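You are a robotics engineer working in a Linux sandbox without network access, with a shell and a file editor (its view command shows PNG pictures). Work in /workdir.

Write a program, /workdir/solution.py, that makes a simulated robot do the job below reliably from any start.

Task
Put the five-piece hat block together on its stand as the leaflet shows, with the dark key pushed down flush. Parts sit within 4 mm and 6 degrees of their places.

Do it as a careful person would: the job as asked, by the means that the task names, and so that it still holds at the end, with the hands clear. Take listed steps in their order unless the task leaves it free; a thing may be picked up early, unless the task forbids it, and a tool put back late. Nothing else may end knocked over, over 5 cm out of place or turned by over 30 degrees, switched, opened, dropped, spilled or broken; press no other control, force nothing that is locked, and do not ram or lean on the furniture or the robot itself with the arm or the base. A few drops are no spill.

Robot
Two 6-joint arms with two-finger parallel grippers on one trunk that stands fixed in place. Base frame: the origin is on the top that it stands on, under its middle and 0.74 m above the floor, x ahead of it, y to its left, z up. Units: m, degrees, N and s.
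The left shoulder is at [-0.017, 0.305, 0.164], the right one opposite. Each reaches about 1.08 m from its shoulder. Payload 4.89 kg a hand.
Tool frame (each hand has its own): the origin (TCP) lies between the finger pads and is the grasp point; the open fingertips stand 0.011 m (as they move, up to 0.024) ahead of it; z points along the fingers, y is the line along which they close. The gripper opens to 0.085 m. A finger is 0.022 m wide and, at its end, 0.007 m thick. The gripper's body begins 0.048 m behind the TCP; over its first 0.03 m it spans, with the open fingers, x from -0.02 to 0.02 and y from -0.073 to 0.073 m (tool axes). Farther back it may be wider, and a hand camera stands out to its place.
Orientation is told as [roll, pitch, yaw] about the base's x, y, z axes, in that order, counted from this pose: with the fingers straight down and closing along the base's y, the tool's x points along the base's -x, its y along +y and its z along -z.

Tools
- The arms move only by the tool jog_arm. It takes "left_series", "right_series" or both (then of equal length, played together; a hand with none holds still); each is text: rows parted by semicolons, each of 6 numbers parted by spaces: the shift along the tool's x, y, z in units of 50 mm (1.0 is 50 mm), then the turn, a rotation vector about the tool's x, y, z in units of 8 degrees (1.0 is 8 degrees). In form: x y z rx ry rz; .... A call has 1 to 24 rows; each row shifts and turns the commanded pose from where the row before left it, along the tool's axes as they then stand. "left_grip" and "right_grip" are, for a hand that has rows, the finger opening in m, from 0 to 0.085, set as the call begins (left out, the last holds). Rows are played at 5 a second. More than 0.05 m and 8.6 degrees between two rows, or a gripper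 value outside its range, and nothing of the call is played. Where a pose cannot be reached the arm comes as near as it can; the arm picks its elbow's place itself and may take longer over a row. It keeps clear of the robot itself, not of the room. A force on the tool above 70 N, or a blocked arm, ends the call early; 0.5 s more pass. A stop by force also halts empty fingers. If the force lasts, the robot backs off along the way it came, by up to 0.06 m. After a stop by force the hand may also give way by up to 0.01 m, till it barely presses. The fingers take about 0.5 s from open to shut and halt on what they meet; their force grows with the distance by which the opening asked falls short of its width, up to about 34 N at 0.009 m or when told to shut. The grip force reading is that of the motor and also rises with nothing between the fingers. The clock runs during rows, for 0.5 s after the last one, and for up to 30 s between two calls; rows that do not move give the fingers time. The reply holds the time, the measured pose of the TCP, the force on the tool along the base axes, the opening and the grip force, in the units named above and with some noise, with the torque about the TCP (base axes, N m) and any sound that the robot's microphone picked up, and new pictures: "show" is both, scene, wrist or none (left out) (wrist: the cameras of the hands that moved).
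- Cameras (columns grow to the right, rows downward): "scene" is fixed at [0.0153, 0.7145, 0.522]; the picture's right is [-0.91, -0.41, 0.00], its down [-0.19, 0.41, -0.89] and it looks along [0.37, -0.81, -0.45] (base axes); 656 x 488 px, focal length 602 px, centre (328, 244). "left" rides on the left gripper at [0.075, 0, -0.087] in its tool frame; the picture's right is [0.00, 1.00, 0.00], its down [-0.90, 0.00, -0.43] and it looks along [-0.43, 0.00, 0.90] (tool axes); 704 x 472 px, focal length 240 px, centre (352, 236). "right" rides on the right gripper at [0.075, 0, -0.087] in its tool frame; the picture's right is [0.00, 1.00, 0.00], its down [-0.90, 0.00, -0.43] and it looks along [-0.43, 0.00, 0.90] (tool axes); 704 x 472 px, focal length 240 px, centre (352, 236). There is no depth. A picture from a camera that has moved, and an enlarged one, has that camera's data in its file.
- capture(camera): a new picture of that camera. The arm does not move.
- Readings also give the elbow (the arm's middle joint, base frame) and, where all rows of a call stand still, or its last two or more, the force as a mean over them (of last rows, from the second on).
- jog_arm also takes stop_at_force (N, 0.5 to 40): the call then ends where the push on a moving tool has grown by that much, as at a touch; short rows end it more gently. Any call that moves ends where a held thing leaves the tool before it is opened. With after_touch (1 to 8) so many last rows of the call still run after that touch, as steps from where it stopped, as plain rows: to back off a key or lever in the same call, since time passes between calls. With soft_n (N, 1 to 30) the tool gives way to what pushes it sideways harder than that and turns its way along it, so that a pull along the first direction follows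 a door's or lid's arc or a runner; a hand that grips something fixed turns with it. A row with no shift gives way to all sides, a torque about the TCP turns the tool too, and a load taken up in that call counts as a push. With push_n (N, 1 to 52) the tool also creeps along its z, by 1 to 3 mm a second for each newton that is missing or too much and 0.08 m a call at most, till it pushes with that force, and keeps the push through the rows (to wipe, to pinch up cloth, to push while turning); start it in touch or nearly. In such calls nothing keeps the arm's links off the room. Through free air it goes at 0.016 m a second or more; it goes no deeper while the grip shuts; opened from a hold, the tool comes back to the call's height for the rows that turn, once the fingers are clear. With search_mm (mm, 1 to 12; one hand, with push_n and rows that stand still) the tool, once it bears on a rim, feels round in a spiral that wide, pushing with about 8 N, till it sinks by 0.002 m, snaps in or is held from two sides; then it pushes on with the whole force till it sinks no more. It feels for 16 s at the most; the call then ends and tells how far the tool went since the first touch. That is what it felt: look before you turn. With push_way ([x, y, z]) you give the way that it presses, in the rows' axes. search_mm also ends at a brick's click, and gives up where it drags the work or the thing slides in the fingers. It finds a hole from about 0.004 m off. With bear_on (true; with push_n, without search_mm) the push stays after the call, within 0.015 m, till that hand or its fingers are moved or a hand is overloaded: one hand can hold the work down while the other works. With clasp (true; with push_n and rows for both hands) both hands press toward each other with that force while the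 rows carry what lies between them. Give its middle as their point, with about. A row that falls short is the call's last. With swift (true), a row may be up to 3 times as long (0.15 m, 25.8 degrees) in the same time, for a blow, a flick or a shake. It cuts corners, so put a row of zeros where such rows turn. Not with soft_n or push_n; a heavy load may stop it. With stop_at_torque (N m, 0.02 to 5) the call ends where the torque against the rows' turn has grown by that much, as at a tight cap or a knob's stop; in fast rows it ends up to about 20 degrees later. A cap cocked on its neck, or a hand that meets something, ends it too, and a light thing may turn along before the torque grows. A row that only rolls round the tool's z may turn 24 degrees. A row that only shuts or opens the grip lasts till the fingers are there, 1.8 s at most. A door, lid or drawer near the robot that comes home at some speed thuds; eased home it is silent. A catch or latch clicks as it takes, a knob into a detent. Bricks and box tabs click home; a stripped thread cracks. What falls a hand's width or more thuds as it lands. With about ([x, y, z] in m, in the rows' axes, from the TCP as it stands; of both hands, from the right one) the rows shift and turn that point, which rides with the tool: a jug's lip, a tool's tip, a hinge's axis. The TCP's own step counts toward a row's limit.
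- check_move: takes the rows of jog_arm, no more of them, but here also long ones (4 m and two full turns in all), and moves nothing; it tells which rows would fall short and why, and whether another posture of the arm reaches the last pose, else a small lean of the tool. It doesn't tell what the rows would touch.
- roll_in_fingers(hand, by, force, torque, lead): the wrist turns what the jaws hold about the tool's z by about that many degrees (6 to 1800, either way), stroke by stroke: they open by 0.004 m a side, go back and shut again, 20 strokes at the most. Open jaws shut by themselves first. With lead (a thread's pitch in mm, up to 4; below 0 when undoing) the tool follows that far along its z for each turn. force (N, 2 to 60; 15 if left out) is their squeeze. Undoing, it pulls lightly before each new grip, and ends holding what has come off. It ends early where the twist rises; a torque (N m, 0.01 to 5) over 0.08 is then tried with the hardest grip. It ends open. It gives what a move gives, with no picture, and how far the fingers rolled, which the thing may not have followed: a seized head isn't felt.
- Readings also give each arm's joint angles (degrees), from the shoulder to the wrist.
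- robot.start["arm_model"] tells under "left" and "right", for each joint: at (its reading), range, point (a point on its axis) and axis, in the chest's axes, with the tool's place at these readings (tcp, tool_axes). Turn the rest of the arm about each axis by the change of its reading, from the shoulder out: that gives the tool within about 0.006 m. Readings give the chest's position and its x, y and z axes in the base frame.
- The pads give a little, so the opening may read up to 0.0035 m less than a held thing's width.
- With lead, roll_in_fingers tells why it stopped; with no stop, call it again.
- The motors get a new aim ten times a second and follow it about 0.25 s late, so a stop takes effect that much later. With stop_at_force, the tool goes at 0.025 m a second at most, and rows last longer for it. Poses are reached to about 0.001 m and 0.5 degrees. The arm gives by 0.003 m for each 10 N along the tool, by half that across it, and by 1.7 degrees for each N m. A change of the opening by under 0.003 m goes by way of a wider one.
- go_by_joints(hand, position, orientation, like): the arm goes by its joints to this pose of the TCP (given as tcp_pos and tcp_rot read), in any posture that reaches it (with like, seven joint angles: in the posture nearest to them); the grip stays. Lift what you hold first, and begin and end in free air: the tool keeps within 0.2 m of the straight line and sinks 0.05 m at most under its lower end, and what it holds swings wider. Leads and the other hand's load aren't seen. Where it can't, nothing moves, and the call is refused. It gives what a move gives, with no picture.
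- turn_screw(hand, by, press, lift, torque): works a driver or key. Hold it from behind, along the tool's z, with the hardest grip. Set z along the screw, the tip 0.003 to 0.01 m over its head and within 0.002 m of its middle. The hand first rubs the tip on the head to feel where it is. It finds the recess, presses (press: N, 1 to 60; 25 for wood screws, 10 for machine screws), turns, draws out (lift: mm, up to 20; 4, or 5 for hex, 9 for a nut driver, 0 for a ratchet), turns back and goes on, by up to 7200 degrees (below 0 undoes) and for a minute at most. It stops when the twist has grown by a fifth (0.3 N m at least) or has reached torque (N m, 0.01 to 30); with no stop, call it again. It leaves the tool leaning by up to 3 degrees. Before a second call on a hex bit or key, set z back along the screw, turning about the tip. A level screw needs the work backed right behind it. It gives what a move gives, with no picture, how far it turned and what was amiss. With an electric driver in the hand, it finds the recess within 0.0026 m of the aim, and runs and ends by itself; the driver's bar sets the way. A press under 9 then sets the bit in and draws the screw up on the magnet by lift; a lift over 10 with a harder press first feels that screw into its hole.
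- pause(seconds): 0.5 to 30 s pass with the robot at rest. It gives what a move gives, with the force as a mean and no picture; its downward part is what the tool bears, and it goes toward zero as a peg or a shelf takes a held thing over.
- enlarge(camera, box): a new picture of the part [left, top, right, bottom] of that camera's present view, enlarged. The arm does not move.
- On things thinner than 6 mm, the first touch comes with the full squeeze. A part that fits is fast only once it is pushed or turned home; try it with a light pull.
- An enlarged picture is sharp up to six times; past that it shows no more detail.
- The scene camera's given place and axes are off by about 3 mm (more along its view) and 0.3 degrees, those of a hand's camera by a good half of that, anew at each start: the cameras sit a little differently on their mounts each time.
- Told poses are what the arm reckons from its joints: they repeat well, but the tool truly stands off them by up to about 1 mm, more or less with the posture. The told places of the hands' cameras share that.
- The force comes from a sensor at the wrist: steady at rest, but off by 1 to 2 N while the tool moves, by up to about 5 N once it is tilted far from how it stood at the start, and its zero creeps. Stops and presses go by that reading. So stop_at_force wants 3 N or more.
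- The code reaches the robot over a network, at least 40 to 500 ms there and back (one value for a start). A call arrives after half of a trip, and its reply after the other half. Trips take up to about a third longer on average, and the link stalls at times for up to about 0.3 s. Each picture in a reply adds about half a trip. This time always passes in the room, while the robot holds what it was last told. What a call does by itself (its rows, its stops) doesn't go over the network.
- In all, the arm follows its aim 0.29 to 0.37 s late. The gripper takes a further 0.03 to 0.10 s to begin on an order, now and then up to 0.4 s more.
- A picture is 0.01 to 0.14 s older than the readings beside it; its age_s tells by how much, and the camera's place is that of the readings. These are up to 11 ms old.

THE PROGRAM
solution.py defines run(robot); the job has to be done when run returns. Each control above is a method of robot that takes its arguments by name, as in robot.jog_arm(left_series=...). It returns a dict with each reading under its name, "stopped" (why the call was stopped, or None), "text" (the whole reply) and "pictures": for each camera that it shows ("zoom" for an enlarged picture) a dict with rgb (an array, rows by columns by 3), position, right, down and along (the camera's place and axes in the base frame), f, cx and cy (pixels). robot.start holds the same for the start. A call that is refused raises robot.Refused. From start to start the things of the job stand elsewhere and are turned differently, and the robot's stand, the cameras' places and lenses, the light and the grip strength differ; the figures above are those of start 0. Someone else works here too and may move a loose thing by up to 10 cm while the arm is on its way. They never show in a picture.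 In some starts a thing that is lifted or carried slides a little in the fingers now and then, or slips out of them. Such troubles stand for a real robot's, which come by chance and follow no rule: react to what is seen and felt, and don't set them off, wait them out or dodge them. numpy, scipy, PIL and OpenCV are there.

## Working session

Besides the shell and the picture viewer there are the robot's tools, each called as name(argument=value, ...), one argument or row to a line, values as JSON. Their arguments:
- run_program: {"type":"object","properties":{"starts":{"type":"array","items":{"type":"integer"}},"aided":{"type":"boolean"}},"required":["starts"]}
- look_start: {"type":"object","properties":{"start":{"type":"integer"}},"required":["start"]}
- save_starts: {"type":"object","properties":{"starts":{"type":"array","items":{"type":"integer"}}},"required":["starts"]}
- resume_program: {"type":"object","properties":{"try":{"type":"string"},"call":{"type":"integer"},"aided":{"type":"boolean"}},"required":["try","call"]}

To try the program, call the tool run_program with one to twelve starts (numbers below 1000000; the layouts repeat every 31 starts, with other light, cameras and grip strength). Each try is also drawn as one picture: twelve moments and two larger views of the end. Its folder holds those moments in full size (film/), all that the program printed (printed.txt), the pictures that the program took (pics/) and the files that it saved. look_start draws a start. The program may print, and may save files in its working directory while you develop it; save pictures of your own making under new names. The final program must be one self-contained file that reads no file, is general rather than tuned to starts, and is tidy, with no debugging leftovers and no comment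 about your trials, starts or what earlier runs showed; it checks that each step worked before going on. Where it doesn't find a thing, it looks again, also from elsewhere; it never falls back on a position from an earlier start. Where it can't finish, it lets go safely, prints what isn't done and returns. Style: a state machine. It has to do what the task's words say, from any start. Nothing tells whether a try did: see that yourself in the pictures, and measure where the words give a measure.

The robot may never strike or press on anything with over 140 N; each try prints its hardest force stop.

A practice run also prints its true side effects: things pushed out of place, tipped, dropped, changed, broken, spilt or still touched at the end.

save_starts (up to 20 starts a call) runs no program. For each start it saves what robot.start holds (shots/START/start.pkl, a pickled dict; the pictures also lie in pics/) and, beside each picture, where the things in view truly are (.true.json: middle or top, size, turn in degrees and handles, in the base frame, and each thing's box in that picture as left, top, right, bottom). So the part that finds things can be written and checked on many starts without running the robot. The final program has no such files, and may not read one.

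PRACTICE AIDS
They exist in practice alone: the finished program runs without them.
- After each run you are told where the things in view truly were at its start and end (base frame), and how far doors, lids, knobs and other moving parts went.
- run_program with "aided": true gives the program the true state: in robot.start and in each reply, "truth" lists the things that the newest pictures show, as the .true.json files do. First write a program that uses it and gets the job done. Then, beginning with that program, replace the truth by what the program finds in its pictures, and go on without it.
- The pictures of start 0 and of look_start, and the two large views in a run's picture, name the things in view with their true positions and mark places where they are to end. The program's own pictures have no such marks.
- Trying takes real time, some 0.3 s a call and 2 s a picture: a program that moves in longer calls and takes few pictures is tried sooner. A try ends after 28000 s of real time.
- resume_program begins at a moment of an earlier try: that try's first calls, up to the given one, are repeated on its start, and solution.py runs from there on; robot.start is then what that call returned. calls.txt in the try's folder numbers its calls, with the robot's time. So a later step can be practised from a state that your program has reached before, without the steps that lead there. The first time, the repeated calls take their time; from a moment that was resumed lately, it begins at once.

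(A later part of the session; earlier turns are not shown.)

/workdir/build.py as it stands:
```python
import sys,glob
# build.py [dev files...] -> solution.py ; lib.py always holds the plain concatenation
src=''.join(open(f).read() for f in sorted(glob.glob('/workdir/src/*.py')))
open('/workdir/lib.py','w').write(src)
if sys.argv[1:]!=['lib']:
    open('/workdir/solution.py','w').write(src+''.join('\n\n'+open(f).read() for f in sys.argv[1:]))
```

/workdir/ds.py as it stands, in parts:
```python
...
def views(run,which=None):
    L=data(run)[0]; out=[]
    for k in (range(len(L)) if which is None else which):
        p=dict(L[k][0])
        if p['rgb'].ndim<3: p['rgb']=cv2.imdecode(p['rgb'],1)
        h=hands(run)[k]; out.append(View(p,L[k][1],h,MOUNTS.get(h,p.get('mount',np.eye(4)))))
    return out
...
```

```bash
cd /workdir; sed -n '325,360p;826,1035p' /tmp/l275.txt | grep -v '^ plan\|at call' | cut -c1-170 | awk 'NR<=36 || /== (check|put|release)/ || /q0/ || /TOUCH/' | head -150; cat src/b_shapes.py | sed -n 1,140p
```

```text
== put real 1193s cpu 67s
 fit#51 [65]
 short q0.68/0.23 (315.9 58.1 80.5|0.1 0.3 7.1) d [ 0.4 0.1 -0.2] [-0. 0.1 -0.2]
 stand q0.52/2.13 (317.2 58.2 0.2|-0.0 0.1 7.1) d [-2.5 -0. 0. ] [-0. -0. -0.2]
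 play right 5 {saf: 6} -> None tcp [369.1 64.4 150.8] miss [-0.5 -0.5 -0.1] F [ 0. 0.4 -0.8] w 0.043
 fit#52 [66]
 short q0.68/0.23 (312.2 57.0 55.8|-0.2 -0.1 6.9) d [-0. 0.1 0. ] [-0.1 -0. -0.1]
 stand q0.51/2.04 (317.6 58.2 0.2|-0.0 0.1 6.8) d [0.4 0. 0. ] [ 0. -0. -0.3]
 play right 1 {saf: 8} -> None tcp [370.2 65.1 150.9] miss [0.2 0.6 0. ] F [-0.1 0.5 -1.1] w 0.043
 play right 6 {saf: 8} -> None tcp [370.6 64.6 128.3] miss [-0.3 0. 0.4] F [-0.3 0.2 -0.3] w 0.043
 play right 1 {saf: 8} -> None tcp [374. 64.8 127.7] miss [-1.2 -0.3 -0.2] F [-4. -0.7 -1.1] w 0.043
 play right 6 {saf: 6, 'soft_n': 4} -> TOUCH@5 tcp [375.9 65.7 124.8] miss [0.5 0.9 7.7] F [-0.8 0.3 0.3] w 0.043
== release real 1223s cpu 68s
 play right 3 {} grip 0.055 -> None tcp [375.9 65.7 124.7] miss [ 0. 0. -0.1] F [0.1 0.5 0.4] w 0.0553
== check real 1228s cpu 68s
 play right 3 {} grip 0.085 -> None tcp [374.9 64.9 194.7] miss [-0.1 0. 0.1] F [ 0. 0.7 -0.1] w 0.085
 fit#53 [67, 68]
 stand q0.44/4.64 (320.4 61.6 0.2|-0.0 0.1 7.0) d [2.9 3.4 0. ] [0. 0. 0.2]
 fit#54 [67, 68]
 stand q0.73/1.67 (321.4 61.2 0.1|-0.0 0.1 8.2) d [ 1. -0.4 -0. ] [ 0. -0. 1.2]
 peg q0.50/0.13 (320.6 60.7 5.8|0.0 0.3 67.6) d [ 0.7 -0.6 0. ] [ 0. -0. -0.1]
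 collar q0.36/1.63 (322.2 61.1 25.7|-0.4 1.5 6.5) d [0.7 0.3 1.4] [0.2 0.4 0.9]
 short q0.74/0.76 (319.3 59.5 30.0|-0.1 -0.1 7.0) d [-2.7 -2.8 -0.3] [-0.2 0.1 0.2]
 short q0.81/0.83 (321.0 62.2 29.9|0.1 -0.1 -171.4) d [ 1.4 -0.9 0.2] [-0.1 -0.2 1.2]
 fit#55 [67, 68, 69, 70]
 stand q0.58/9.72 (321.9 60.7 0.1|-0.0 0.1 8.2) d [ 0.5 -0.5 -0. ] [-0. 0. 0.]
 fit#56 [67, 68, 69, 70]
 stand q0.69/3.49 (321.8 60.7 0.1|-0.0 0.1 8.1) d [-0.1 0. -0. ] [-0. 0. -0.1]
 peg q0.51/0.20 (321.2 60.5 5.8|-0.0 0.2 67.4) d [0.1 0.2 0. ] [ 0. -0.1 -0.1]
 collar q0.41/3.26 (321.6 59.7 25.1|0.8 0.4 2.2) d [-1.3 -1.2 -0.6] [ 1.4 -0.9 -4.3]
 short q0.75/1.25 (319.8 59.0 30.1|-0.2 -0.0 7.0) d [ 0.1 0.1 -0. ] [-0.1 0.1 -0.1]
 short q0.79/1.45 (321.4 61.6 30.0|0.1 -0.2 -171.4) d [0. 0. 0.2] [-0.1 0.1 -0. ]
!! The collar is not quite in its place.
!! The short piece is not quite in its place.
 confirm#57 [] sta0.54/6.3 lon0.57/3.9 pie0.61/2.4 col0.58/6.6 col0.41/8.4 sho0.49/4.1 sho0.59/5.2
== choose real 3346s cpu 1813s
 collar q0.67/2.32 (321.6 58.9 27.0|1.4 -1.1 -2.8) d [-0.3 -1. 1.9] [ 0.6 -1.5 -4.9]
 stand q0.79/1.92 (321.4 61.4 0.1|-0.0 0.1 8.1) d [-0.7 -0.1 0. ] [ 0. 0. -0.1]
 collar q0.66/1.14 (321.7 59.4 27.2|1.5 -1.0 -2.6) d [0.1 0.5 0.2] [0.1 0.1 0.2]
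== put real 3379s cpu 1815s
 collar q0.67/0.83 (321.6 60.9 74.4|-0.6 0.4 8.0) d [0.1 0.1 0.3] [-0.5 0.1 0.1]
 stand q0.76/0.82 (321.8 61.8 0.1|-0.0 0.1 8.2) d [0.4 0.4 0. ] [-0. 0. 0.1]
 collar q0.68/0.84 (321.8 62.3 39.8|0.1 0.2 8.8) d [ 0. 0. -0.4] [-0.1 -0. 0.2]
 stand q0.77/0.56 (321.9 61.9 0.1|-0.0 0.1 8.2) d [0.2 0.1 0. ] [-0. 0. 0.]
 play left 9 {saf: 6, 'soft_n': 4} -> TOUCH@8 tcp [309.1 147.1 59.5] miss [-0.4 0.4 6.6] F [-0.5 0.4 1.1] w 0.0129
== release real 3398s cpu 1818s
== check real 3401s cpu 1818s
 stand q0.70/4.96 (321.9 62.3 0.1|-0.0 0.1 7.8) d [-0. 0.4 0. ] [ 0. 0. -0.4]
 stand q0.77/2.32 (321.4 62.0 0.1|0.0 0.1 7.9) d [-0.5 -0.3 0. ] [ 0. -0. 0.]
 peg q0.57/0.16 (321.0 61.7 5.8|-0.0 0.2 67.4) d [-0.4 -0.3 -0.1] [ 0. -0. 0.2]
 collar q0.68/2.33 (320.7 62.0 23.8|0.0 0.1 6.8) d [-0.2 -0.1 -0.3] [ 0.2 -0. -0.9]
 short q0.85/0.62 (425.5 308.9 9.1|0.0 0.1 92.2) d [0.7 0.5 1. ] [-0.1 0.1 0.1]
 short q0.85/0.62 (425.9 309.1 8.0|0.0 0.0 92.2) d [0.5 0.1 0. ] [-0. 0. -0.]
 short q0.82/0.25 (425.6 308.6 8.4|0.1 0.0 92.2) d [-0.3 -0.4 0.4] [-0. 0.1 0. ]
== put real 3452s cpu 1821s
 short q0.68/0.24 (316.5 60.9 79.4|-0.1 0.3 8.2) d [-0.2 -0. -1.5] [-0.1 0.2 0.1]
 stand q0.65/2.31 (321.3 61.2 0.1|0.0 0.1 7.9) d [-0.1 -0.7 0. ] [ 0. -0. 0.]
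 short q0.72/0.24 (316.3 60.6 56.6|-0.1 0.3 7.7) d [-0.1 -0. 1.1] [-0.1 -0.1 0. ]
 stand q0.67/2.13 (321.5 61.4 0.1|0.0 0.1 8.0) d [0.3 0.2 0. ] [ 0. -0. 0.1]
 play left 6 {saf: 6, 'soft_n': 4} -> TOUCH@5 tcp [380. 68.7 125.1] miss [0.1 0. 8.2] F [-0.3 -0.1 1.2] w 0.043
== release real 3478s cpu 1823s
== check real 3481s cpu 1823s
 stand q0.67/5.29 (320.8 61.9 0.1|0.0 0.1 7.8) d [-0.8 0.5 0. ] [ 0. -0. -0.2]
 stand q0.76/2.18 (321.0 61.6 0.1|0.0 0.1 8.0) d [ 0.3 -0.2 -0. ] [ 0. -0. 0.2]
 peg q0.63/0.15 (320.5 61.5 5.8|-0.1 0.1 67.3) d [ 0.2 -0.1 -0. ] [ 0. -0. 0.1]
 collar q0.70/2.28 (320.9 62.2 24.0|0.1 0.1 7.1) d [0.9 0.3 0.1] [0.1 0. 0.4]
 short q0.83/0.61 (320.4 60.8 30.0|0.0 0.0 8.1) d [-0.4 -0.1 0.1] [ 0.1 -0.1 0.2]
 short q0.79/0.63 (189.3 -141.4 0.5|-0.0 0.1 151.3) d [ 0.6 -0.6 0.3] [-0.4 0. 0.1]
 short q0.79/0.63 (189.1 -141.2 0.0|0.0 0.0 151.3) d [-0.1 0.2 0. ] [-0. -0. 0.]
 short q0.83/0.23 (189.3 -141.0 0.6|0.1 0.3 151.3) d [-0. 0.4 0.3] [-0.2 -0.2 0. ]
== put real 3564s cpu 1826s
 short q0.72/0.19 (326.2 62.9 79.1|-0.0 -0.2 -171.8) d [-0.2 0. -0.2] [0. 0.1 0.1]
 stand q0.71/1.73 (321.5 60.8 0.1|0.0 0.1 8.1) d [ 0.5 -0.9 0. ] [-0. -0. 0.1]
 short q0.69/0.18 (326.7 61.7 56.3|0.3 0.1 -172.0) d [-0.2 -0. 0.1] [-0. 0. -0.1]
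 stand q0.71/1.70 (321.3 61.2 0.1|0.0 0.1 8.1) d [-0.2 0.4 0. ] [-0. -0. 0.]
 play right 6 {saf: 6, 'soft_n': 4} -> TOUCH@4 tcp [264. 53.3 124. ] miss [0. 0.2 8. ] F [-0.3 0.7 1.2] w 0.043
== release real 3602s cpu 1826s
== check real 3606s cpu 1826s
 stand q0.71/5.15 (322.3 60.9 0.1|-0.0 0.1 8.2) d [ 1. -0.3 0. ] [-0. 0. 0.1]
 stand q0.73/1.96 (322.4 60.7 0.1|-0.0 0.1 7.9) d [ 0.2 -0.2 -0. ] [-0. 0. -0.3]
 peg q0.45/0.10 (322.0 60.6 5.8|-0.1 0.1 67.5) d [ 0.2 -0.2 0.1] [-0. -0. 0.]
 collar q0.65/1.87 (322.1 60.9 23.7|0.1 0.0 7.5) d [-0.1 -0.5 -0.2] [ 0.1 -0.1 0.2]
 short q0.82/0.68 (321.9 59.6 30.2|-0.1 0.0 8.3) d [ 0.2 -0.2 0.2] [-0.1 -0. 0. ]
 short q0.79/0.50 (322.0 61.6 30.2|-0.1 -0.2 -171.9) d [0.5 0. 0.2] [-0.2 0.1 -0. ]
 long p q0.79/1.24 (378.9 -190.7 8.1|-0.0 0.1 0.0) d [-0.1 0.1 -0.8] [-0.6 0.1 -0.1]
 long p q0.79/1.24 (379.1 -190.7 8.0|0.0 0.0 0.0) d [ 0.2 -0. 0. ] [ 0. 0. -0.]
 long p q0.78/0.42 (379.1 -190.9 8.1|0.1 -0.0 0.1) d [ 0. -0.3 0.2] [ 0.1 -0. 0.1]
== put real 3704s cpu 1829s
 long p q0.69/0.29 (318.3 85.4 80.2|0.2 0.4 7.8) d [-0.2 0.1 0.4] [ 0. 0.3 -0.1]
 stand q0.70/1.00 (321.2 61.2 0.1|-0.0 0.1 7.6) d [-1.2 0.5 0. ] [-0. -0. -0.3]
 long p q0.64/0.29 (320.5 69.3 55.4|-0.0 -0.1 7.7) d [-0.1 0.1 -0.2] [ 0.2 -0.1 -0. ]
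 stand q0.72/1.05 (321.0 61.0 0.1|-0.0 0.1 7.8) d [-0.2 -0.1 0. ] [-0. -0. 0.2]
 play right 15 {saf: 6, 'soft_n': 4} -> TOUCH@14 tcp [314.5 109.5 113.3] miss [-0.1 0.2 7.6] F [ 0.3 0.8 -1.8] w 0.0556
== release real 3736s cpu 1830s
== check real 3741s cpu 1830s
 stand q0.69/4.94 (321.8 60.3 0.1|-0.0 0.1 8.2) d [ 0.8 -0.7 -0. ] [ 0. -0. 0.4]
 stand q0.74/1.74 (321.8 60.5 0.1|-0.0 0.1 7.6) d [-0. 0.2 0. ] [ 0. 0. -0.6]
 peg q0.50/0.10 (321.2 60.7 5.9|-0.1 0.1 67.8) d [-0.1 0.5 0. ] [-0. -0. -0.]
 collar q0.68/1.53 (321.2 60.7 23.9|0.2 0.0 7.1) d [-0.2 0.2 0.2] [ 0.1 0. -0.7]
 short q0.72/0.55 (321.3 59.5 29.8|-0.0 -0.2 8.3) d [ 0. -0.2 -0.2] [ 0.1 -0.2 -0.3]
 short q0.73/0.59 (321.2 60.4 29.9|-0.0 -0.3 -171.6) d [ 0.1 -0.8 -0.2] [-0.1 0.2 -0. ]
 long p q0.73/0.73 (322.4 60.0 30.1|-0.0 0.0 8.2) d [ 0.2 0.3 -0.2] [-0.2 -0. -0.4]
 long p q0.77/0.92 (341.9 -392.5 7.4|-0.1 4.2 -91.0) d [-1.2 -0.2 0.3] [0.5 0.2 0.2]
 long p q0.78/0.42 (342.5 -393.4 7.4|0.0 4.3 -91.1) d [ 0.5 -1. 0. ] [ 0.1 -0.1 -0.1]
== put real 3830s cpu 1832s
 long p q0.66/0.29 (325.3 35.4 79.2|0.3 -0.2 -172.5) d [-0.1 -0. -0.4] [ 0. -0.1 -0.1]
 stand q0.75/1.24 (321.3 60.9 0.1|-0.0 0.1 7.8) d [-0.5 0.4 0. ] [-0. -0. 0.2]
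 long p q0.65/0.29 (322.9 53.0 55.7|0.0 0.1 -172.5) d [-0. 0. -0.4] [-0.1 -0. 0. ]
 stand q0.74/1.21 (321.0 61.0 0.1|-0.0 0.1 7.7) d [-0.2 0.1 0. ] [-0. -0. -0.1]
 play right 15 {saf: 6, 'soft_n': 4} -> TOUCH@13 tcp [328.9 10.6 113.9] miss [0.1 0. 8.4] F [-0.1 0.4 -2.3] w 0.0553
== release real 3861s cpu 1833s

# ---------------------------------------------------------------------------------------------
# Shapes
# ---------------------------------------------------------------------------------------------

def sphere_directions(count):
    height = 1 - (2 * np.arange(count) + 1) / count
    angle = np.arange(count) * np.pi * (3 - 5 ** 0.5)
    radius = np.sqrt(1 - height ** 2)
    return np.stack([radius * np.cos(angle), radius * np.sin(angle), height], 1)


class Solid:
    """A convex body, as the planes that bound it."""

    def __init__(self, corners_mm):
        corners = np.reshape(corners_mm, (-1, 3)) * MM
        hull = ConvexHull(corners)
        faces = unit(np.unique(np.round(hull.equations[:, :3], 3), axis=0))
        self.normals = np.vstack([faces, sphere_directions(60)]).astype(np.float32)
        self.offsets = (corners @ self.normals.T).max(0).astype(np.float32)
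        self.faces = len(faces)
        self.centre = (corners.min(0) + corners.max(0)) / 2
        self.radius = np.linalg.norm(corners - self.centre, axis=1).max()

    def distance(self, points):
        return (points.astype(np.float32) @ self.normals.T - self.offsets).max(1)

    def hides(self, points, eye):
        """Which of the points have the body between them and the eye."""
        rays = unit(eye - points)
        offset = self.centre - points
        along = dot(offset, rays).clip(0)
        hidden = np.linalg.norm(offset - rays * along[:, None], axis=1) < self.radius
        if hidden.any():
            normals = self.normals[:self.faces].T
            room = self.offsets[:self.faces] - 0.4 * MM - points[hidden] @ normals
            rate = rays[hidden] @ normals
            reach = room / np.where(np.abs(rate) < 1e-9, 1e-9, rate)
            enter = np.where(rate < -1e-9, reach, 0).max(1)
            hidden[hidden] = enter < np.where(rate >= -1e-9, reach, np.inf).min(1)
        return hidden


class Shape:
    """A body skinned over a stack of anticlockwise rings (mm), with points along its edges.

    rests: the turns that lay it on a side on which it can lie; twins: the turns that leave it
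    looking the same.
    """

    def __init__(self, name, rings, solids, rests=(), twins=(), spacing=2.5, hides_itself=False):
        rings = np.array(rings, float) * MM
        self.name, self.spacing, self.hides_itself = name, spacing * MM, hides_itself
        self.solids = [Solid(corners) for corners in solids]
        self.rests, self.twins = [np.eye(4), *rests], [np.eye(4), *twins]
        corners = rings.reshape(-1, 3)
        self.corners = corners[ConvexHull(corners).vertices]
        self.centre = (corners.min(0) + corners.max(0)) / 2
        self.radius = np.linalg.norm(corners - self.centre, axis=1).max()
        self.height = corners[:, 2].max()

        beside = np.roll(rings, -1, 1)
        faces = unit(np.cross(beside[1:] - rings[:-1], rings[1:] - beside[:-1]))
        lid = np.broadcast_to(UP, faces[:1].shape)
        below, above = (faces[-1:], faces[:1]) if np.allclose(rings[0], rings[-1]) else (-lid, lid)
        skin = np.concatenate([below, faces, above])
        start, end, first, second = (np.vstack([a.reshape(-1, 3), b.reshape(-1, 3)]) for a, b in (
            (rings, rings[:-1]), (beside, rings[1:]), (skin[1:], np.roll(faces, 1, 1)), (skin[:-1], faces)))
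        length = np.linalg.norm(end - start, axis=1) * (dot(first, second) < 0.99999)
        total = np.cumsum(length)
        marks = np.arange(spacing * MM / 2, total[-1], spacing * MM)
        edge = np.searchsorted(total, marks)
        self.tangents = unit(end - start)[edge]
        self.points = end[edge] - self.tangents * (total[edge] - marks)[:, None]
        self.first, self.second = first[edge], second[edge]
        self.sharp = dot(self.first, self.second) < np.cos(np.radians(32))
        self.convex = dot(np.cross(self.first, self.second), self.tangents) > 0
        # Edges that run close together look like one, so each counts for less.
        parallel = np.abs(self.tangents @ self.tangents.T) > 0.9
        close = (cdist(self.points, self.points) < 4.5 * MM) & parallel & self.sharp
        self.showing = np.where(self.sharp, 1 / (close.sum(1) * spacing / 9).clip(1), self.convex * 1.0)
        grid = np.mgrid[tuple(slice(a, b, 0.008) for a, b in zip(corners.min(0), corners.max(0)))].reshape(3, -1).T
        depth = np.min([solid.distance(grid) for solid in self.solids], 0)
        surface = np.vstack([self.points, grid[(depth < 1e-4) & (depth > -0.008)]])
        patches = np.round(surface / min(0.018, self.radius / 3.3))
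        self.skin = surface[np.unique(patches, axis=0, return_index=True)[1]]

    def edges_seen_from(self, eye):
        """Indices of the edge points that show as outline or crease from the eye."""
        rays = eye - self.points
        first, second = dot(self.first, rays) > 0, dot(self.second, rays) > 0
        seen = np.flatnonzero((self.convex & (first != second)) | (self.sharp & first & second))
        for solid in self.solids if self.hides_itself else ():
            seen = seen[~solid.hides(self.points[seen], eye)]
        return seen


def oval(a, b, z, count=48):
    angle = np.arange(count) * 2 * np.pi / count
    return np.stack([a * np.cos(angle), b * np.sin(angle), np.full(count, z)], 1)


def oblong(a, b, z):
    return np.array([(a, -b, z), (a, b, z), (-a, b, z), (-a, -b, z)], float)


# The crown is an oval of 94 by 80 mm half-axes that narrows upward: (height in mm, scale).
CROWN = ((0, 0.982), (1.6, 1), (28, 0.997), (50, 0.986), (70, 0.968), (85.8, 0.934), (96.8, 0.885),
         (103.9, 0.82), (108.3, 0.73), (110, 0.61))
HALF_TURN = turn("z", 180)


def make_short():
    rings = []
    for z, scale in CROWN:
        arc = [(94 * np.sqrt(scale ** 2 - (y / 80) ** 2), y, z) for y in np.linspace(-21.5, 21.5, 5)]
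        rings.append([*arc, (32, 21.5, z), (32, -21.5, z)])
    return Shape("short piece", rings, [rings], rests=[turn("x", 90), turn("x", -90), turn("y", -90), turn("y", 87)])


def make_long():
    def ring(z, scale, count):
        angle = np.linspace(-1, 1, count) * np.arccos(22 / (80 * scale))
        return [(-94 * scale * np.sin(a), 80 * scale * np.cos(a), z) for a in angle]

    rings = [ring(z, scale, 21) + [(-7, 22, z), (-7, 28, z), (7, 28, z), (7, 22, z)] for z, scale in CROWN]
    solid = [ring(*CROWN[k], 9) for k in (0, 3, 5, 7, 9)]
    return Shape("long piece", rings, [solid], rests=[turn("x", 90), turn("x", -88)])


def make_key():
    def ring(z, inset, rib):
        a, b, c = 31.5 - inset, 21.5 - inset, 27 - inset
        half = [(a, -b), (a, b), (rib, b), (rib, c), (-rib, c), (-rib, b)]
        return [(side * x, side * y, z) for side in (1, -1) for x, y in half]

    rings = np.array([ring(0, 3, 6), ring(8, 0, 6), ring(109.3, 0, 6), ring(110, 0.6, 5.4)])
    return Shape("key", rings, [rings[:, [0, 1, 6, 7]], rings[:, [3, 4, 9, 10]]], twins=[HALF_TURN], hides_itself=True,
                 rests=[turn("y", 90), turn("x", 90)])
```

```bash
cd /workdir; cat ds.py; ls runs/040_start275 | head; ls runs/040_start275/pics | sed -n '128,138p'; sed -n 140,225p src/b_shapes.py
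```

```text
"""survey datasets and truth"""
import pickle,json,glob,re,os,numpy as np,cv2
import lib
from lib import *
NAMES={'hat block stand':'stand','oval block collar':'collar','brass block peg':'peg','long block piece':'long piece','short block piece':'short piece','dark block key':'key','hat block leaflet':'leaflet','collar board':'collar board','block piece board':'piece board'}
EXTRA={1:[('key',None)],10:[('peg',None)],13:[('key',None)]}
def truth(s):
    th={}
    for c in ['scene','left','right']:
        for t in json.load(open(f'/workdir/shots/{s%31}/pics/000_{c}.true.json'))['things']:
            th[(t['name'],tuple(t['centre']))]=t
    return [dict(t,name=NAMES.get(t['name'],t['name'])) for t in th.values()]
SHAPES={x.name:x for x in (PEG,COLLAR,SHORT,LONG,KEY,STAND,LEAFLET,PIECE_BOARD,COLLAR_BOARD)}
_C={}
def data(run):
    if run not in _C:
        L=pickle.load(open(f'/workdir/runs/{run}/views.pkl','rb')); _C.clear(); _C[run]=L if isinstance(L,tuple) else (L,[])
    return _C[run]
_H={}
def hands(run):
    if run not in _H:
        _H[run]=[c[1]['camera'] for c in pickle.load(open(f'/workdir/runs/{run}/calls.pkl','rb')) if c[0] in ('capture','enlarge')]
    return _H[run]
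MOUNTS={}
def views(run,which=None):
    L=data(run)[0]; out=[]
    for k in (range(len(L)) if which is None else which):
        p=dict(L[k][0])
        if p['rgb'].ndim<3: p['rgb']=cv2.imdecode(p['rgb'],1)
        h=hands(run)[k]; out.append(View(p,L[k][1],h,MOUNTS.get(h,p.get('mount',np.eye(4)))))
    return out
def getfit(run,k,after=True):
    f=data(run)[1][k]
    return views(run,f['views']),{Part(SHAPES[n],b if after else a):fr for n,a,b,fr in f['parts']},[Part(SHAPES[n],T) for n,T in f['others']],f['k']
def truth_parts(s):
    out=[]
    for t in truth(s):
        sh=SHAPES[t['name']]; h=t['yaw']+(-90 if sh is LONG else 90); R=turn('z',h)
        if t['tilt']>45: R=R@(turn('x',90) if sh is not PEG else turn('y',t['tilt']))
        p=Part(sh,R); p.pose=pose_of(np.array(t['centre'])-p.centre)@R
        if sh is LEAFLET: p.pose=shift(*t['centre'][:2])@R
        if sh is COLLAR_BOARD: p.pose[2,3]=0
        out.append(p)
    return out
def draw(views,parts,out='v/m.png',cols=3,scale=0.8,crop=None):
    ims=[]
    for v in views:
        im=cv2.resize(v.rgb[:,:,::-1],None,fx=2,fy=2,interpolation=cv2.INTER_CUBIC)
        for p in parts:
            if p.pose is None: continue
            k=p.shape.edges_seen_from(apply(inverse(p.pose),v.eye)); X=apply(p.pose,p.shape.points[k]); ok=v.shows(X)
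            for q in parts:
                if q is not p and q.pose is not None: ok&=~q.hides(X,v.eye)
            for u in v.project(X[ok])*2+0.5: cv2.circle(im,(int(u[0]*8),int(u[1]*8)),8,(255,255,0),-1,cv2.LINE_AA,3)
        if crop is not None:
            u=v.project(np.array([crop[:3]]))[0]*2; h=int(2*v.focal*crop[3]/np.linalg.norm(v.eye-crop[:3]))
            im=cv2.getRectSubPix(im,(int(h*3),int(h*2)),tuple(np.clip(u,0,1400).astype(float)))
        ims.append(cv2.resize(im,(int(680*scale),int(480*scale)),interpolation=cv2.INTER_AREA))
    while len(ims)%cols: ims.append(ims[0]*0)
    cv2.imwrite(out,np.vstack([np.hstack(ims[i:i+cols]) for i in range(0,len(ims),cols)]))
calls.pkl
calls.txt
film
film.png
log.txt
pics
printed.txt
solution.py
views.pkl
1278_zoom.png
1283_zoom.json
1283_zoom.png
1289_zoom.json
1289_zoom.png
1301_zoom.json
1301_zoom.png
1304_zoom.json
1304_zoom.png
1316_zoom.json
1316_zoom.png
                 rests=[turn("y", 90), turn("x", 90)])


def make_peg():
    rings = [oval(r, r, z, 20) for r, z in ((6.5, 0), (8, 1.5), (8, 46.5), (6.5, 48))]
    return Shape("peg", rings, [rings], rests=[turn("y", 90), turn("y", 62)],
                 twins=[shift(z=0.048) @ turn("x", 180)], spacing=1.5)


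def make_collar():
    section = ((0, 0), (12, 0), (12, 22), (10, 24), (2, 24), (0, 22), (0, 0))
    rings = np.array([oval(95 + d, 81 + d, z) for d, z in section])
    solids = [rings[:, np.arange(k, k + 4) % 48] for k in range(0, 48, 3)]
    return Shape("collar", rings, solids, twins=[HALF_TURN], spacing=4)


def make_stand():
    steps = ((34, 0), (34, 18), (29, 24), (0, 24), (0, 28), (-2, 30))
    rings = np.array([oval(94 + d, 80 + d, z) for d, z in steps] + [oval(8.5, 8.5, 30), oval(8.5, 8.5, 29.9)])
    return Shape("stand", rings, [rings[:3, ::2], rings[3:6, ::2]], twins=[HALF_TURN], spacing=4, hides_itself=True)


def make_leaflet():
    rings = [[(x + 3, -210, z), (x + 3, 210, z), (x, 210, z), (x, -210, z)] for x, z in ((-95, 2), (57, 264))]
    return Shape("leaflet", rings, [np.vstack([*rings, oblong(97, 210, 0)])], spacing=8)


def make_board(name, a, b, *fittings):
    rings = [oblong(a, b, 0), oblong(a, b, 8), oblong(a - 8, b - 8, 8), oblong(a - 8, b - 8, 7.7)]
    return Shape(name, rings, [rings[:2], *fittings], twins=[HALF_TURN], spacing=10)


SHORT, LONG, KEY, PEG = make_short(), make_long(), make_key(), make_peg()
COLLAR, STAND, LEAFLET = make_collar(), make_stand(), make_leaflet()
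PIECE_BOARD = make_board("piece board", 145, 140)
COLLAR_BOARD = make_board("collar board", 135, 120, [oblong(15, 15, 8), oblong(15, 15, 20)])
BOARDS = (PIECE_BOARD, COLLAR_BOARD)
FLAT_ON_TABLE = (LEAFLET, STAND, *BOARDS)
PLATEAU, RIM, HOLE_FLOOR, BOARD = 0.030, 0.024, 0.006, 0.008


@dataclass(eq=False)
class Part:
    shape: Shape
    pose: np.ndarray = None
    seat: np.ndarray = None     # its pose on the stand, once it has been put there
    last_seen: "Part" = None    # as it was when it went missing

    @property
    def centre(self):
        return apply(self.pose, self.shape.centre)

    @property
    def lowest(self):
        return apply(self.pose, self.shape.corners)[:, 2].min()

    def lose(self):
        self.last_seen, self.pose, self.seat = Part(self.shape, self.pose), None, None

    def like(self, other, distance, angle):
        """Whether another part of this shape stands in about the same way at about the same place."""
        if np.linalg.norm(self.centre - other.centre) > distance:
            return False
        if self.shape is PEG:
            return abs(self.pose[:3, 2] @ other.pose[:3, 2]) > np.cos(np.radians(angle))
        return min(gap(self.pose @ twin, other.pose)[1] for twin in self.shape.twins) < angle

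    def distance(self, points, radii=0.0, within=0.05):
        """The least distance of some balls from the part, or `within` if none is nearer."""
        local, radii = apply(inverse(self.pose), points), np.broadcast_to(radii, len(points))
        near = np.linalg.norm(local - self.shape.centre, axis=1) - radii < self.shape.radius + within
        local, radii, least = local[near], radii[near], within
        for solid in self.shape.solids:
            near = np.linalg.norm(local - solid.centre, axis=1) - radii < solid.radius + least
            if near.any():
                least = min(least, (solid.distance(local[near]) - radii[near]).min())
        return least

    def hides(self, points, eye):
        back = inverse(self.pose)
        local, eye = apply(back, points), apply(back, eye)
        hidden = np.zeros(len(points), bool)
        for solid in self.shape.solids:
            hidden |= solid.hides(local, eye)
        return hidden
```

```bash
cd /workdir; cat src/e_find.py src/d_view.py
```

```text
# ---------------------------------------------------------------------------------------------
# Finding and measuring things
# ---------------------------------------------------------------------------------------------

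# How far a thing may be from where it is thought to be: mm along x, y, z and degrees about them.
FREE, KNOWN, SEATED = (20, 20, 10, 10, 10, 20), (4, 4, 1, 0.5, 0.5, 3), (2, 2, 0.5, 0.3, 0.3, 2)
FLAT, STILL = (20, 20, 0.1, 0.03, 0.03, 20), (4, 4, 0.1, 0.03, 0.03, 1)
IN_FINGERS = (1.2, 0.6, 3, 1.5, 2, 0.8)
# The same for a hand's camera: by how it sits on its mount, and by the arm's posture.
MOUNT, POSTURE = (1.5, 1.5, 2, 0.17, 0.17, 0.17), (0.8, 0.8, 0.8, 0.11, 0.11, 0.11)
# How far across an edge (mm) a fit looks for it, step by step.
CLOSE_REACHES = (4, 3, 2, 1.5, 1, 0.7, 0.5)
WIDE_REACHES = (8, 6, *CLOSE_REACHES)


def visible_edges(part, view, others):
    """Indices of the part's edge points that nothing hides in the view."""
    seen = part.shape.edges_seen_from(apply(inverse(part.pose), view.eye))
    seen = seen[view.shows(apply(part.pose, part.shape.points[seen]))]
    for other in others:
        if other is not part and other.pose is not None and len(seen):
            seen = seen[~other.hides(apply(part.pose, part.shape.points[seen]), view.eye)]
    return seen


def match_edges(part, seen, view, camera, reach):
    """For edge points of the part, the best picture edge across each within about the reach.

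    Returns the points, the direction in space in which each is measured, how far the picture edge
    lies that way, the size of a pixel there, a weight from 0 to 1, and how squarely each is seen.
    """
    points = apply(part.pose, part.shape.points[seen])
    local = apply(inverse(camera), points)
    tangents = part.shape.tangents[seen] @ (camera[:3, :3].T @ part.pose[:3, :3]).T
    plane = np.cross(local, tangents)
    facing = np.linalg.norm(plane, axis=1) / np.linalg.norm(local, axis=1)
    normals = unit(plane[:, :2])
    pixel = local[:, 2] / view.focal * np.linalg.norm(unit(plane)[:, :2], axis=1) + 1e-9
    spread = np.hypot(reach / pixel, 0.5).clip(0, 20)[:, None]
    steps = np.arange(-1, 1.001, 1 / np.ceil(4 * np.median(spread) + 3)) * (2 * np.median(spread) + 1.5)
    u, v = (view.middle + view.focal * local[:, :2] / local[:, 2:]).T[..., None] + normals.T[..., None] * steps
    field = sample(view.edges, u, v)
    across, down = normals.T[..., None]
    power = field[..., 0] * (across ** 2 - down ** 2) + field[..., 1] * 2 * across * down
    aligned = (power / (np.linalg.norm(field, axis=2) + 1e-6)).clip(0)[:, 1:-1]
    before, here, after = power[:, :-2], power[:, 1:-1], power[:, 2:]
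    summit = ((after - before) / (2 * (2 * here - before - after) + 1e-6)).clip(-0.5, 0.5)
    offsets = steps[1:-1] + (steps[1] - steps[0]) * summit
    strength = ((here >= before) & (here > after)) * here.clip(0) / (here.clip(0) + 1)
    weights = strength * aligned ** 2 * np.exp(-0.5 * (offsets / spread) ** 2)
    best = np.arange(len(seen)), weights.argmax(1)
    directions = unit(plane) @ camera[:3, :3].T * np.sign(dot(plane[:, :2], normals))[:, None]
    return points, directions, offsets[best] * pixel, pixel, weights[best], facing


def leeway(spread, frame=np.eye(4)):
    """Twists, as columns, that each go as far along or about one axis of the frame as the spread says."""
    return np.kron(np.eye(2), frame[:3, :3]) * np.repeat([MM, np.radians(1)], 3) * spread


def camera_doubt(views):
    """The covariance of the views' poses: each is off by itself, and those of one hand share their mount's error."""
    own = block_diag(*(leeway(POSTURE) for _ in views))
    shared = np.block([[leeway(MOUNT, view.pose) * (view.hand == hand) for hand in HANDS] for view in views])
    return own @ own.T + shared @ shared.T


def fit(freedom, views, others=(), reaches=WIDE_REACHES, riders=()):
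    """Move parts till their edges lie on those of the pictures; the cameras may give a little too.

    freedom maps each part to how far it may be off: (x, y, z in mm, turns about x, y, z), along
    the base's axes or along those given after it. The riders move as one with the last part.
    Returns for each part the share of its edges in view that the pictures confirm, and how many
    metres of edge are in view.
    """
    if not views:
        return dict.fromkeys(freedom, (0.0, 0.0))
    parts, starts = list(freedom), [part.pose for part in freedom]
    bodies = [*enumerate(parts), *((len(parts) - 1, rider) for rider in riders)]
    doubts = [leeway(*given) @ leeway(*given).T for given in freedom.values()]
    prior = np.linalg.inv(block_diag(*doubts, camera_doubt(views)))
    cameras, seen = [view.pose for view in views], {}
    for step, reach in enumerate(reaches):
        back = [twist_between(part.pose, start, part.shape.centre) for part, start in zip(parts, starts)]
        back += [twist_between(camera, view.pose) for camera, view in zip(cameras, views)]
        matrix, pull = prior.copy(), prior @ np.concatenate(back)
        found = np.zeros((len(parts), 2))
        pivots = [part.centre for part in parts]
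        for (i, part), (k, view) in itertools.product(bodies, enumerate(views)):
            if step % 3 == 0:
                seen[part, k] = visible_edges(part, view, {*parts, *others})
            edges = seen[part, k]
            if len(edges) < 4:
                continue
            points, directions, offsets, pixel, weights, facing = match_edges(part, edges, view, cameras[k], reach * MM)
            lengths = part.shape.spacing * part.shape.showing[edges] * facing * np.minimum(1, 1.5 * MM / pixel)
            found[i] += lengths @ weights, lengths.sum()
            weights = weights * lengths / 0.008 / ((0.4 * pixel) ** 2 + (0.3 * MM) ** 2 + (0.3 * reach * MM) ** 2)
            rows = np.c_[directions, np.cross(points - pivots[i], directions),
                         -directions, np.cross(directions, points - view.eye)]
            slots = np.r_[6 * i + np.arange(6), 6 * (len(parts) + k) + np.arange(6)]
            matrix[np.ix_(slots, slots)] += rows.T @ (rows * weights[:, None])
            pull[slots] += rows.T @ (weights * offsets)
        twists = np.linalg.solve(matrix, pull).reshape(-1, 6)
        for i, part in bodies:
            part.pose = nudged(part.pose, twists[i], pivots[i])
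        cameras = [nudged(camera, twist, camera[:3, 3]) for camera, twist in zip(cameras, twists[len(parts):])]
    for view, camera in zip(views, cameras):
        view.error = twist_between(np.eye(4), inverse(view.pose) @ camera)
    return {part: (shown / (length + 0.02), length) for part, (shown, length) in zip(parts, found)}


def hanging(tool):
    """The frame at the TCP whose y axis is that of the fingers and whose z axis points down."""
    across = unit(np.cross(tool[:3, 1], -UP))
    return pose_of(tool[:3, 3], np.stack([across, tool[:3, 1], np.cross(across, tool[:3, 1])], 1))


def slid_pose(part, tool, view, others):
    """The pose of a held part: as before, unless the view clearly shows that it has slid."""
    frame, others, ranked = hanging(tool), [other for other in others if other is not part], []
    for x, z, angle in itertools.product((0, -8, 8), (0, 10, 20), (0, -12, 12)):
        start = frame @ shift(x * MM, 0, z * MM) @ turn("y", angle) @ inverse(frame) @ part.pose
        trial = Part(part.shape, start)
        share, _ = fit({trial: (IN_FINGERS, frame)}, [view], others, (6, 5, 4, 3, 2, 1.5, 1, 0.7))[trial]
        distance, angle = gap(part.pose, trial.pose, apply(inverse(part.pose), tool[:3, 3]))
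        ranked.append((share - 2 * distance - 0.002 * angle - 0.06 * bool(ranked), trial.pose if ranked else start))
    return max(ranked, key=lambda entry: entry[0])[1]


def colour_of(part, views, others):
    """The redness and the yellowness of what the pictures show where the part should be."""
    inner = apply(part.pose, part.shape.centre + 0.5 * (part.shape.skin - part.shape.centre))
    colours = [np.full((1, 3), 128)]
    for view in views:
        points = inner[view.shows(inner)]
        for other in others:
            points = points[~other.hides(points, view.eye)]
        pixels = view.project(points).round().astype(int)
        colours.append(view.rgb[pixels[:, 1], pixels[:, 0]])
    red, green, blue = np.vstack(colours).T
    return np.median((red - green) / (red - blue + 1).clip(1)), np.median((green - blue) / (green + 20))


class Search:
    """Looks for a shape anywhere in a region, in every way that it can stand or lie."""

    # For each round: the tolerance, the edge points tried, the poses kept and the variants made of each.
    ROUNDS = ((0.008, 40, 3000, 4), (0.008, 100, 1500, 6), (0.005, 100, 800, 8),
              (0.005, 120, 400, 10), (0.003, 140, 300, 10), (0.003, 140, 300, 0))

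    def __init__(self, views, known):
        self.views, self.known, self.random = views, known, np.random.default_rng(0)
        self.ridges, self.masks, self.maps = [], [], {}
        for view in views:
            mask = cv2.resize(np.uint8(np.isinf(view.robot_depth)), view.size, interpolation=cv2.INTER_NEAREST)
            ridges = view.ridges()
            for part in known:
                corners = apply(inverse(view.pose) @ part.pose, part.shape.corners)
                if part.shape.height > 0.04 and corners[:, 2].min() > 0.01:
                    pixels = view.project(apply(part.pose, part.shape.corners))
                    outline = cv2.convexHull(np.int32(pixels.clip(-5000, 5000)))
                    cv2.fillConvexPoly(mask, outline, 0)
                    cv2.polylines(mask, [outline], True, 0, 2)
                seen = visible_edges(part, view, ())
                along = part.shape.tangents[seen, None] * part.shape.spacing * np.array([[-0.6], [0.6]])
                strokes = view.project(apply(part.pose, part.shape.points[seen, None] + along))
                claimed = cv2.polylines(np.zeros_like(mask), np.int32(strokes.round()), False, 1, 4)
                ridges[claimed > 0] *= 0.2
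            self.ridges.append(ridges * mask[..., None])
            self.masks.append(mask.astype(np.float32))

    def blurred(self, k, tolerance):
        if (k, tolerance) not in self.maps:
            view = self.views[k]
            sigma = max(0.8, tolerance * view.focal / (1.1 * view.eye[2]))
            field = cv2.GaussianBlur(self.ridges[k], (0, 0), sigma) * sigma * 2.5
            field /= np.linalg.norm(field, axis=2, keepdims=True).clip(0.8)
            self.maps[k, tolerance] = np.dstack([field * self.masks[k][..., None], self.masks[k]]).astype(np.float32)
        return self.maps[k, tolerance]

    def support(self, shape, turns, places, tolerance, count):
        """For each pose, the share of the shape's edges that have picture edges near them."""
        marks = (np.arange(count) + self.random.random(count)) / count * shape.showing.sum()
        some = np.searchsorted(np.cumsum(shape.showing), marks)
        points, tangents = np.float32(shape.points[some]), np.float32(shape.tangents[some])
        first, second = np.float32(shape.first[some]), np.float32(shape.second[some])
        found, shown = np.zeros((2, len(places)))
        for k, view in enumerate(self.views):
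            within = np.flatnonzero(view.shows(places + turns @ shape.centre) | (shape.radius > 0.1))
            for batch in np.array_split(within, len(within) // 500 + 1) if len(within) else ():
                eyes = np.float32(np.einsum("nij,ni->nj", turns[batch], view.eye - places[batch]))
                front, back = eyes @ first.T > dot(first, points), eyes @ second.T > dot(second, points)
                seen = (shape.convex[some] & (front != back)) | (shape.sharp[some] & front & back)
                axes = np.float32(view.pose[:3, :3].T @ turns[batch]).transpose(1, 0, 2)
                x, y, z = axes @ points.T + np.float32(apply(inverse(view.pose), places[batch])).T[..., None]
                dx, dy, dz = axes @ tangents.T
                z = 1 / z.clip(0.02)
                x, y = x * z, y * z
                dx, dy = dx - x * dz, dy - y * dz
                middle, focal = np.float32(view.middle), float(view.focal)
                field = sample(self.blurred(k, tolerance), x * focal + middle[0], y * focal + middle[1])
                along = (field[..., 0] * (dy * dy - dx * dx) - 2 * field[..., 1] * dx * dy) / (dx * dx + dy * dy + 1e-9)
                worth = np.minimum(1, (view.focal * z[:, 0] / 600) ** 2) / seen.sum(1).clip(4)
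                found[batch] += (along * seen).sum(1) * worth
                shown[batch] += (field[..., 2] * seen).sum(1) * worth
        return found / (shown + 1)

    def brass(self, turns, places, tolerance):
        """For each pose of the peg, how much its axis shows the colour of brass."""
        points = places[:, None] + turns[:, None, :, 2] * np.linspace(0.1, 0.9, 5)[:, None] * PEG.height
        found, shown = np.zeros((2, len(places)))
        for view, mask in zip(self.views, self.masks):
            sigma = 0.4 * tolerance * view.focal / view.eye[2]
            brass = cv2.GaussianBlur((view.yellow * 4 - 1.4).clip(0, 1) * mask, (0, 0), sigma)
            for batch in np.array_split(np.arange(len(places)), len(places) // 20000 + 1):
                pixels = view.project(points[batch])
                found[batch] += sample(brass, pixels[..., 0], pixels[..., 1]).mean(1)
                shown[batch] += sample(mask, pixels[..., 0], pixels[..., 1]).mean(1)
        return found / (shown + 1)

    def grid(self, shape, low, high):
        """The turns and places of the shape at rest all over the region."""
        step = float(np.clip(shape.radius / 3.5, 0.008, 0.018))
        spots = np.mgrid[low[0]:high[0]:step, low[1]:high[1]:step].reshape(2, -1).T
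        ground = np.full(len(spots), BOARD / 2)
        for thing in self.known:
            covered = thing.shape.solids[0].distance(apply(inverse(thing.pose), np.c_[spots, ground])) < 0
            if thing.shape is STAND and shape not in FLAT_ON_TABLE:
                ground[covered] = PLATEAU
            elif thing.shape is LEAFLET and not covered.all():
                spots, ground = spots[~covered], ground[~covered]
        turns, places = [], []
        for rest in shape.rests:
            corners = apply(rest, shape.corners - shape.centre)
            twinned = any(np.allclose((rest @ twin @ rest.T)[:3, :3], HALF_TURN[:3, :3]) for twin in shape.twins)
            for heading in np.arange(0, 180 if twinned else 360, 360 if shape is PEG and rest[2, 2] > 0.9 else 20):
                axes = (turn("z", heading) @ rest)[:3, :3]
                turns.append(np.broadcast_to(axes, (len(spots), 3, 3)))
                places.append(np.c_[spots, ground - corners[:, 2].min()] - axes @ shape.centre)
        return np.concatenate(turns), np.concatenate(places)

    def candidates(self, shape, low, high, wanted):
        """The best few poses, bred from the grid: each round keeps the best of every patch and varies them."""
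        turns, places = self.grid(shape, low, high)
        for tolerance, count, keep, brood in self.ROUNDS:
            poses = turns, places, tolerance
            score = self.brass(*poses) if shape is PEG else self.support(shape, *poses, count)
            centres = places + turns @ shape.centre
            order = np.argsort(-score)[:20 * keep]
            cells = np.round(centres[order, :2] / 0.03) @ (1, 1000)
            sort = np.argsort(cells, kind="stable")
            rank = np.empty(len(order))
            rank[sort] = np.arange(len(order)) - np.searchsorted(cells[sort], cells[sort])
            order = order[rank < keep / 25][:keep]
            turns, centres = turns[order], centres[order]
            if brood:
                wobble = self.random.normal(size=(brood, len(order), 6)) * (np.arange(brood) > 0)[:, None, None]
                wobble = wobble.reshape(-1, 6) * tolerance * (0.6, 0.6, 0.3, 0.3, 0.3, 0.7)
                wobble[:, 3:] /= shape.radius
                turns = Rotation.from_rotvec(wobble[:, 3:]).as_matrix() @ np.tile(turns, (brood, 1, 1))
                centres = np.tile(centres, (brood, 1)) + wobble[:, :3]
            places = centres - turns @ shape.centre
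        best = []
        for axes, place in zip(turns, places):
            part = Part(shape, pose_of(place, axes))
            if len(best) < wanted and not any(part.like(other, 0.015, 25) for other in best):
                best.append(part)
        return best

    def best(self, shape, low, high, guesses=(), load=()):
        """The pose at which the shape is seen most surely, and how surely, from 0 to 1.

        guesses: poses to try besides; load: the parts that are seated on it.
        """
        found, most = None, 0.0
        poses = [*(part.pose for part in self.candidates(shape, low, high, 8)), *guesses]
        for pose, twin in itertools.product(poses, shape.twins if load else shape.twins[:1]):
            flat = shape in FLAT_ON_TABLE
            part = Part(shape, (shift(*pose[:2, 3]) @ turn("z", heading_of(pose)) if flat else pose) @ twin)
            riders = [Part(rider.shape, part.pose @ rider.seat) for rider in load]
            freedom = {part: (FLAT if flat else FREE,)}
            share, length = fit(freedom, self.views, [*self.known, *riders], riders=riders)[part]
            merit = share * length / (length + 6 * shape.radius)
            if merit > most and self.plausible(part):
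                found, most = part.pose, merit
        return found, most

    def plausible(self, part):
        """Whether it has the right colour, rests on something and is not inside another thing."""
        if any(other.shape is part.shape and part.like(other, 0.015, 25) for other in self.known):
            return False
        skin = apply(part.pose, part.shape.skin)
        nearest = min((other.distance(skin) for other in self.known), default=1)
        red, yellow = colour_of(part, self.views, self.known)
        coloured = {PEG: yellow > 0.36, KEY: red - yellow > 0.2, SHORT: red - yellow < 0.22, LONG: red - yellow < 0.22}
        rests = nearest > -0.009 and part.lowest > -0.008 and min(nearest, part.lowest) < 0.012
        return rests and coloured.get(part.shape, True)


# ---------------------------------------------------------------------------------------------
# Pictures
# ---------------------------------------------------------------------------------------------

class View:
    """One picture, with its camera's pose and the robot's own depth in it.

    mount: how the camera of that hand is known to sit off its told place.
    """

    def __init__(self, picture, robot_balls, hand, mount):
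        axes = np.array([picture["right"], picture["down"], picture["along"]]).T
        self.hand, self.pose = hand, pose_of(picture["position"], Rotation.from_matrix(axes).as_matrix()) @ mount
        self.error = np.zeros(6)    # of the pose, along the camera's axes, as the last fit had it
        self.focal, self.middle = picture["f"], np.array([picture["cx"], picture["cy"]]) - 0.5
        self.rgb = np.ascontiguousarray(picture["rgb"])
        self.size = np.array(self.rgb.shape[1::-1])

        # Brass stands out by its yellowness. Edges are kept as doubled angles, so that both senses are one.
        smooth = cv2.GaussianBlur(self.rgb.astype(np.float32), (0, 0), 0.7 + self.focal / 3000)
        self.yellow = (smooth[..., 1] - smooth[..., 2]) / (smooth[..., 1] + 20)
        layers = np.dstack([np.sqrt(smooth + 4), 8 * self.yellow])
        across, down = cv2.Sobel(layers, -1, 1, 0, scale=1 / 8), cv2.Sobel(layers, -1, 0, 1, scale=1 / 8)
        self.edges = np.dstack([(across ** 2 - down ** 2).mean(2), (2 * across * down).mean(2)])
        self.edges /= max(0.15, 2.2 * np.median(np.linalg.norm(self.edges, axis=2)) ** 0.5) ** 2

        pixels = np.stack(np.meshgrid(*(np.arange(0, n, 4) + 1.5 for n in self.size)), -1)
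        rays = unit(np.dstack([(pixels - self.middle) / self.focal, np.ones(pixels.shape[:2])])).astype(np.float32)
        self.robot_depth = np.full(pixels.shape[:2], np.inf, np.float32)
        for centre, radius in zip(apply(inverse(self.pose), robot_balls[:, :3]), robot_balls[:, 3] + 1.5 * MM):
            if centre[2] > 0 and centre @ centre > radius ** 2:
                covered = rays @ centre.astype(np.float32) > np.sqrt(centre @ centre - radius ** 2)
                self.robot_depth[covered] = np.minimum(self.robot_depth[covered], np.linalg.norm(centre) - radius)

    @property
    def eye(self):
        return self.pose[:3, 3]

    def project(self, points):
        local = apply(inverse(self.pose), points)
        return self.middle + self.focal * local[..., :2] / local[..., 2:].clip(1e-3)

    def shows(self, points):
        """Which of the points are in the picture and not behind the robot."""
        pixels = self.project(points)
        cells = pixels.clip(0, self.size - 1).astype(int) // 4
        inside = ((pixels > 3) & (pixels < self.size - 4)).all(-1)
        return inside & (self.robot_depth[cells[..., 1], cells[..., 0]] > np.linalg.norm(points - self.eye, axis=-1))

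    def ridges(self):
        """The edge field thinned to lines and saturated."""
        power = np.linalg.norm(self.edges, axis=2)
        angle = np.arctan2(self.edges[..., 1], self.edges[..., 0]) / 2
        u, v = np.meshgrid(*(np.arange(n, dtype=np.float32) for n in self.size))
        sides = [sample(power, u + k * np.cos(angle), v + k * np.sin(angle)) for k in (1, -1)]
        return self.edges * ((power >= np.maximum(*sides)) * power / (power ** 2 + 2))[..., None]


def sample(image, u, v):
    return cv2.remap(image, u.astype(np.float32, copy=False), v.astype(np.float32, copy=False), cv2.INTER_LINEAR)
```

```bash
cd /workdir; python3 build.py lib; cat > t50.py <<'E'
from ds import *
run='040_start275'
V=views(run,[129,130,131,133,134,135,194,200,202])
ims=[cv2.resize(np.uint8(255*(v.rgb[:,:,::-1]/255.)**0.6),(600,402)) for v in V]
cv2.imwrite('v/m.png',np.vstack([np.hstack(ims[i:i+3]) for i in (0,3,6)]))
E
python3 t50.py
```

```text
(no output)
```

View /workdir/v/m.png

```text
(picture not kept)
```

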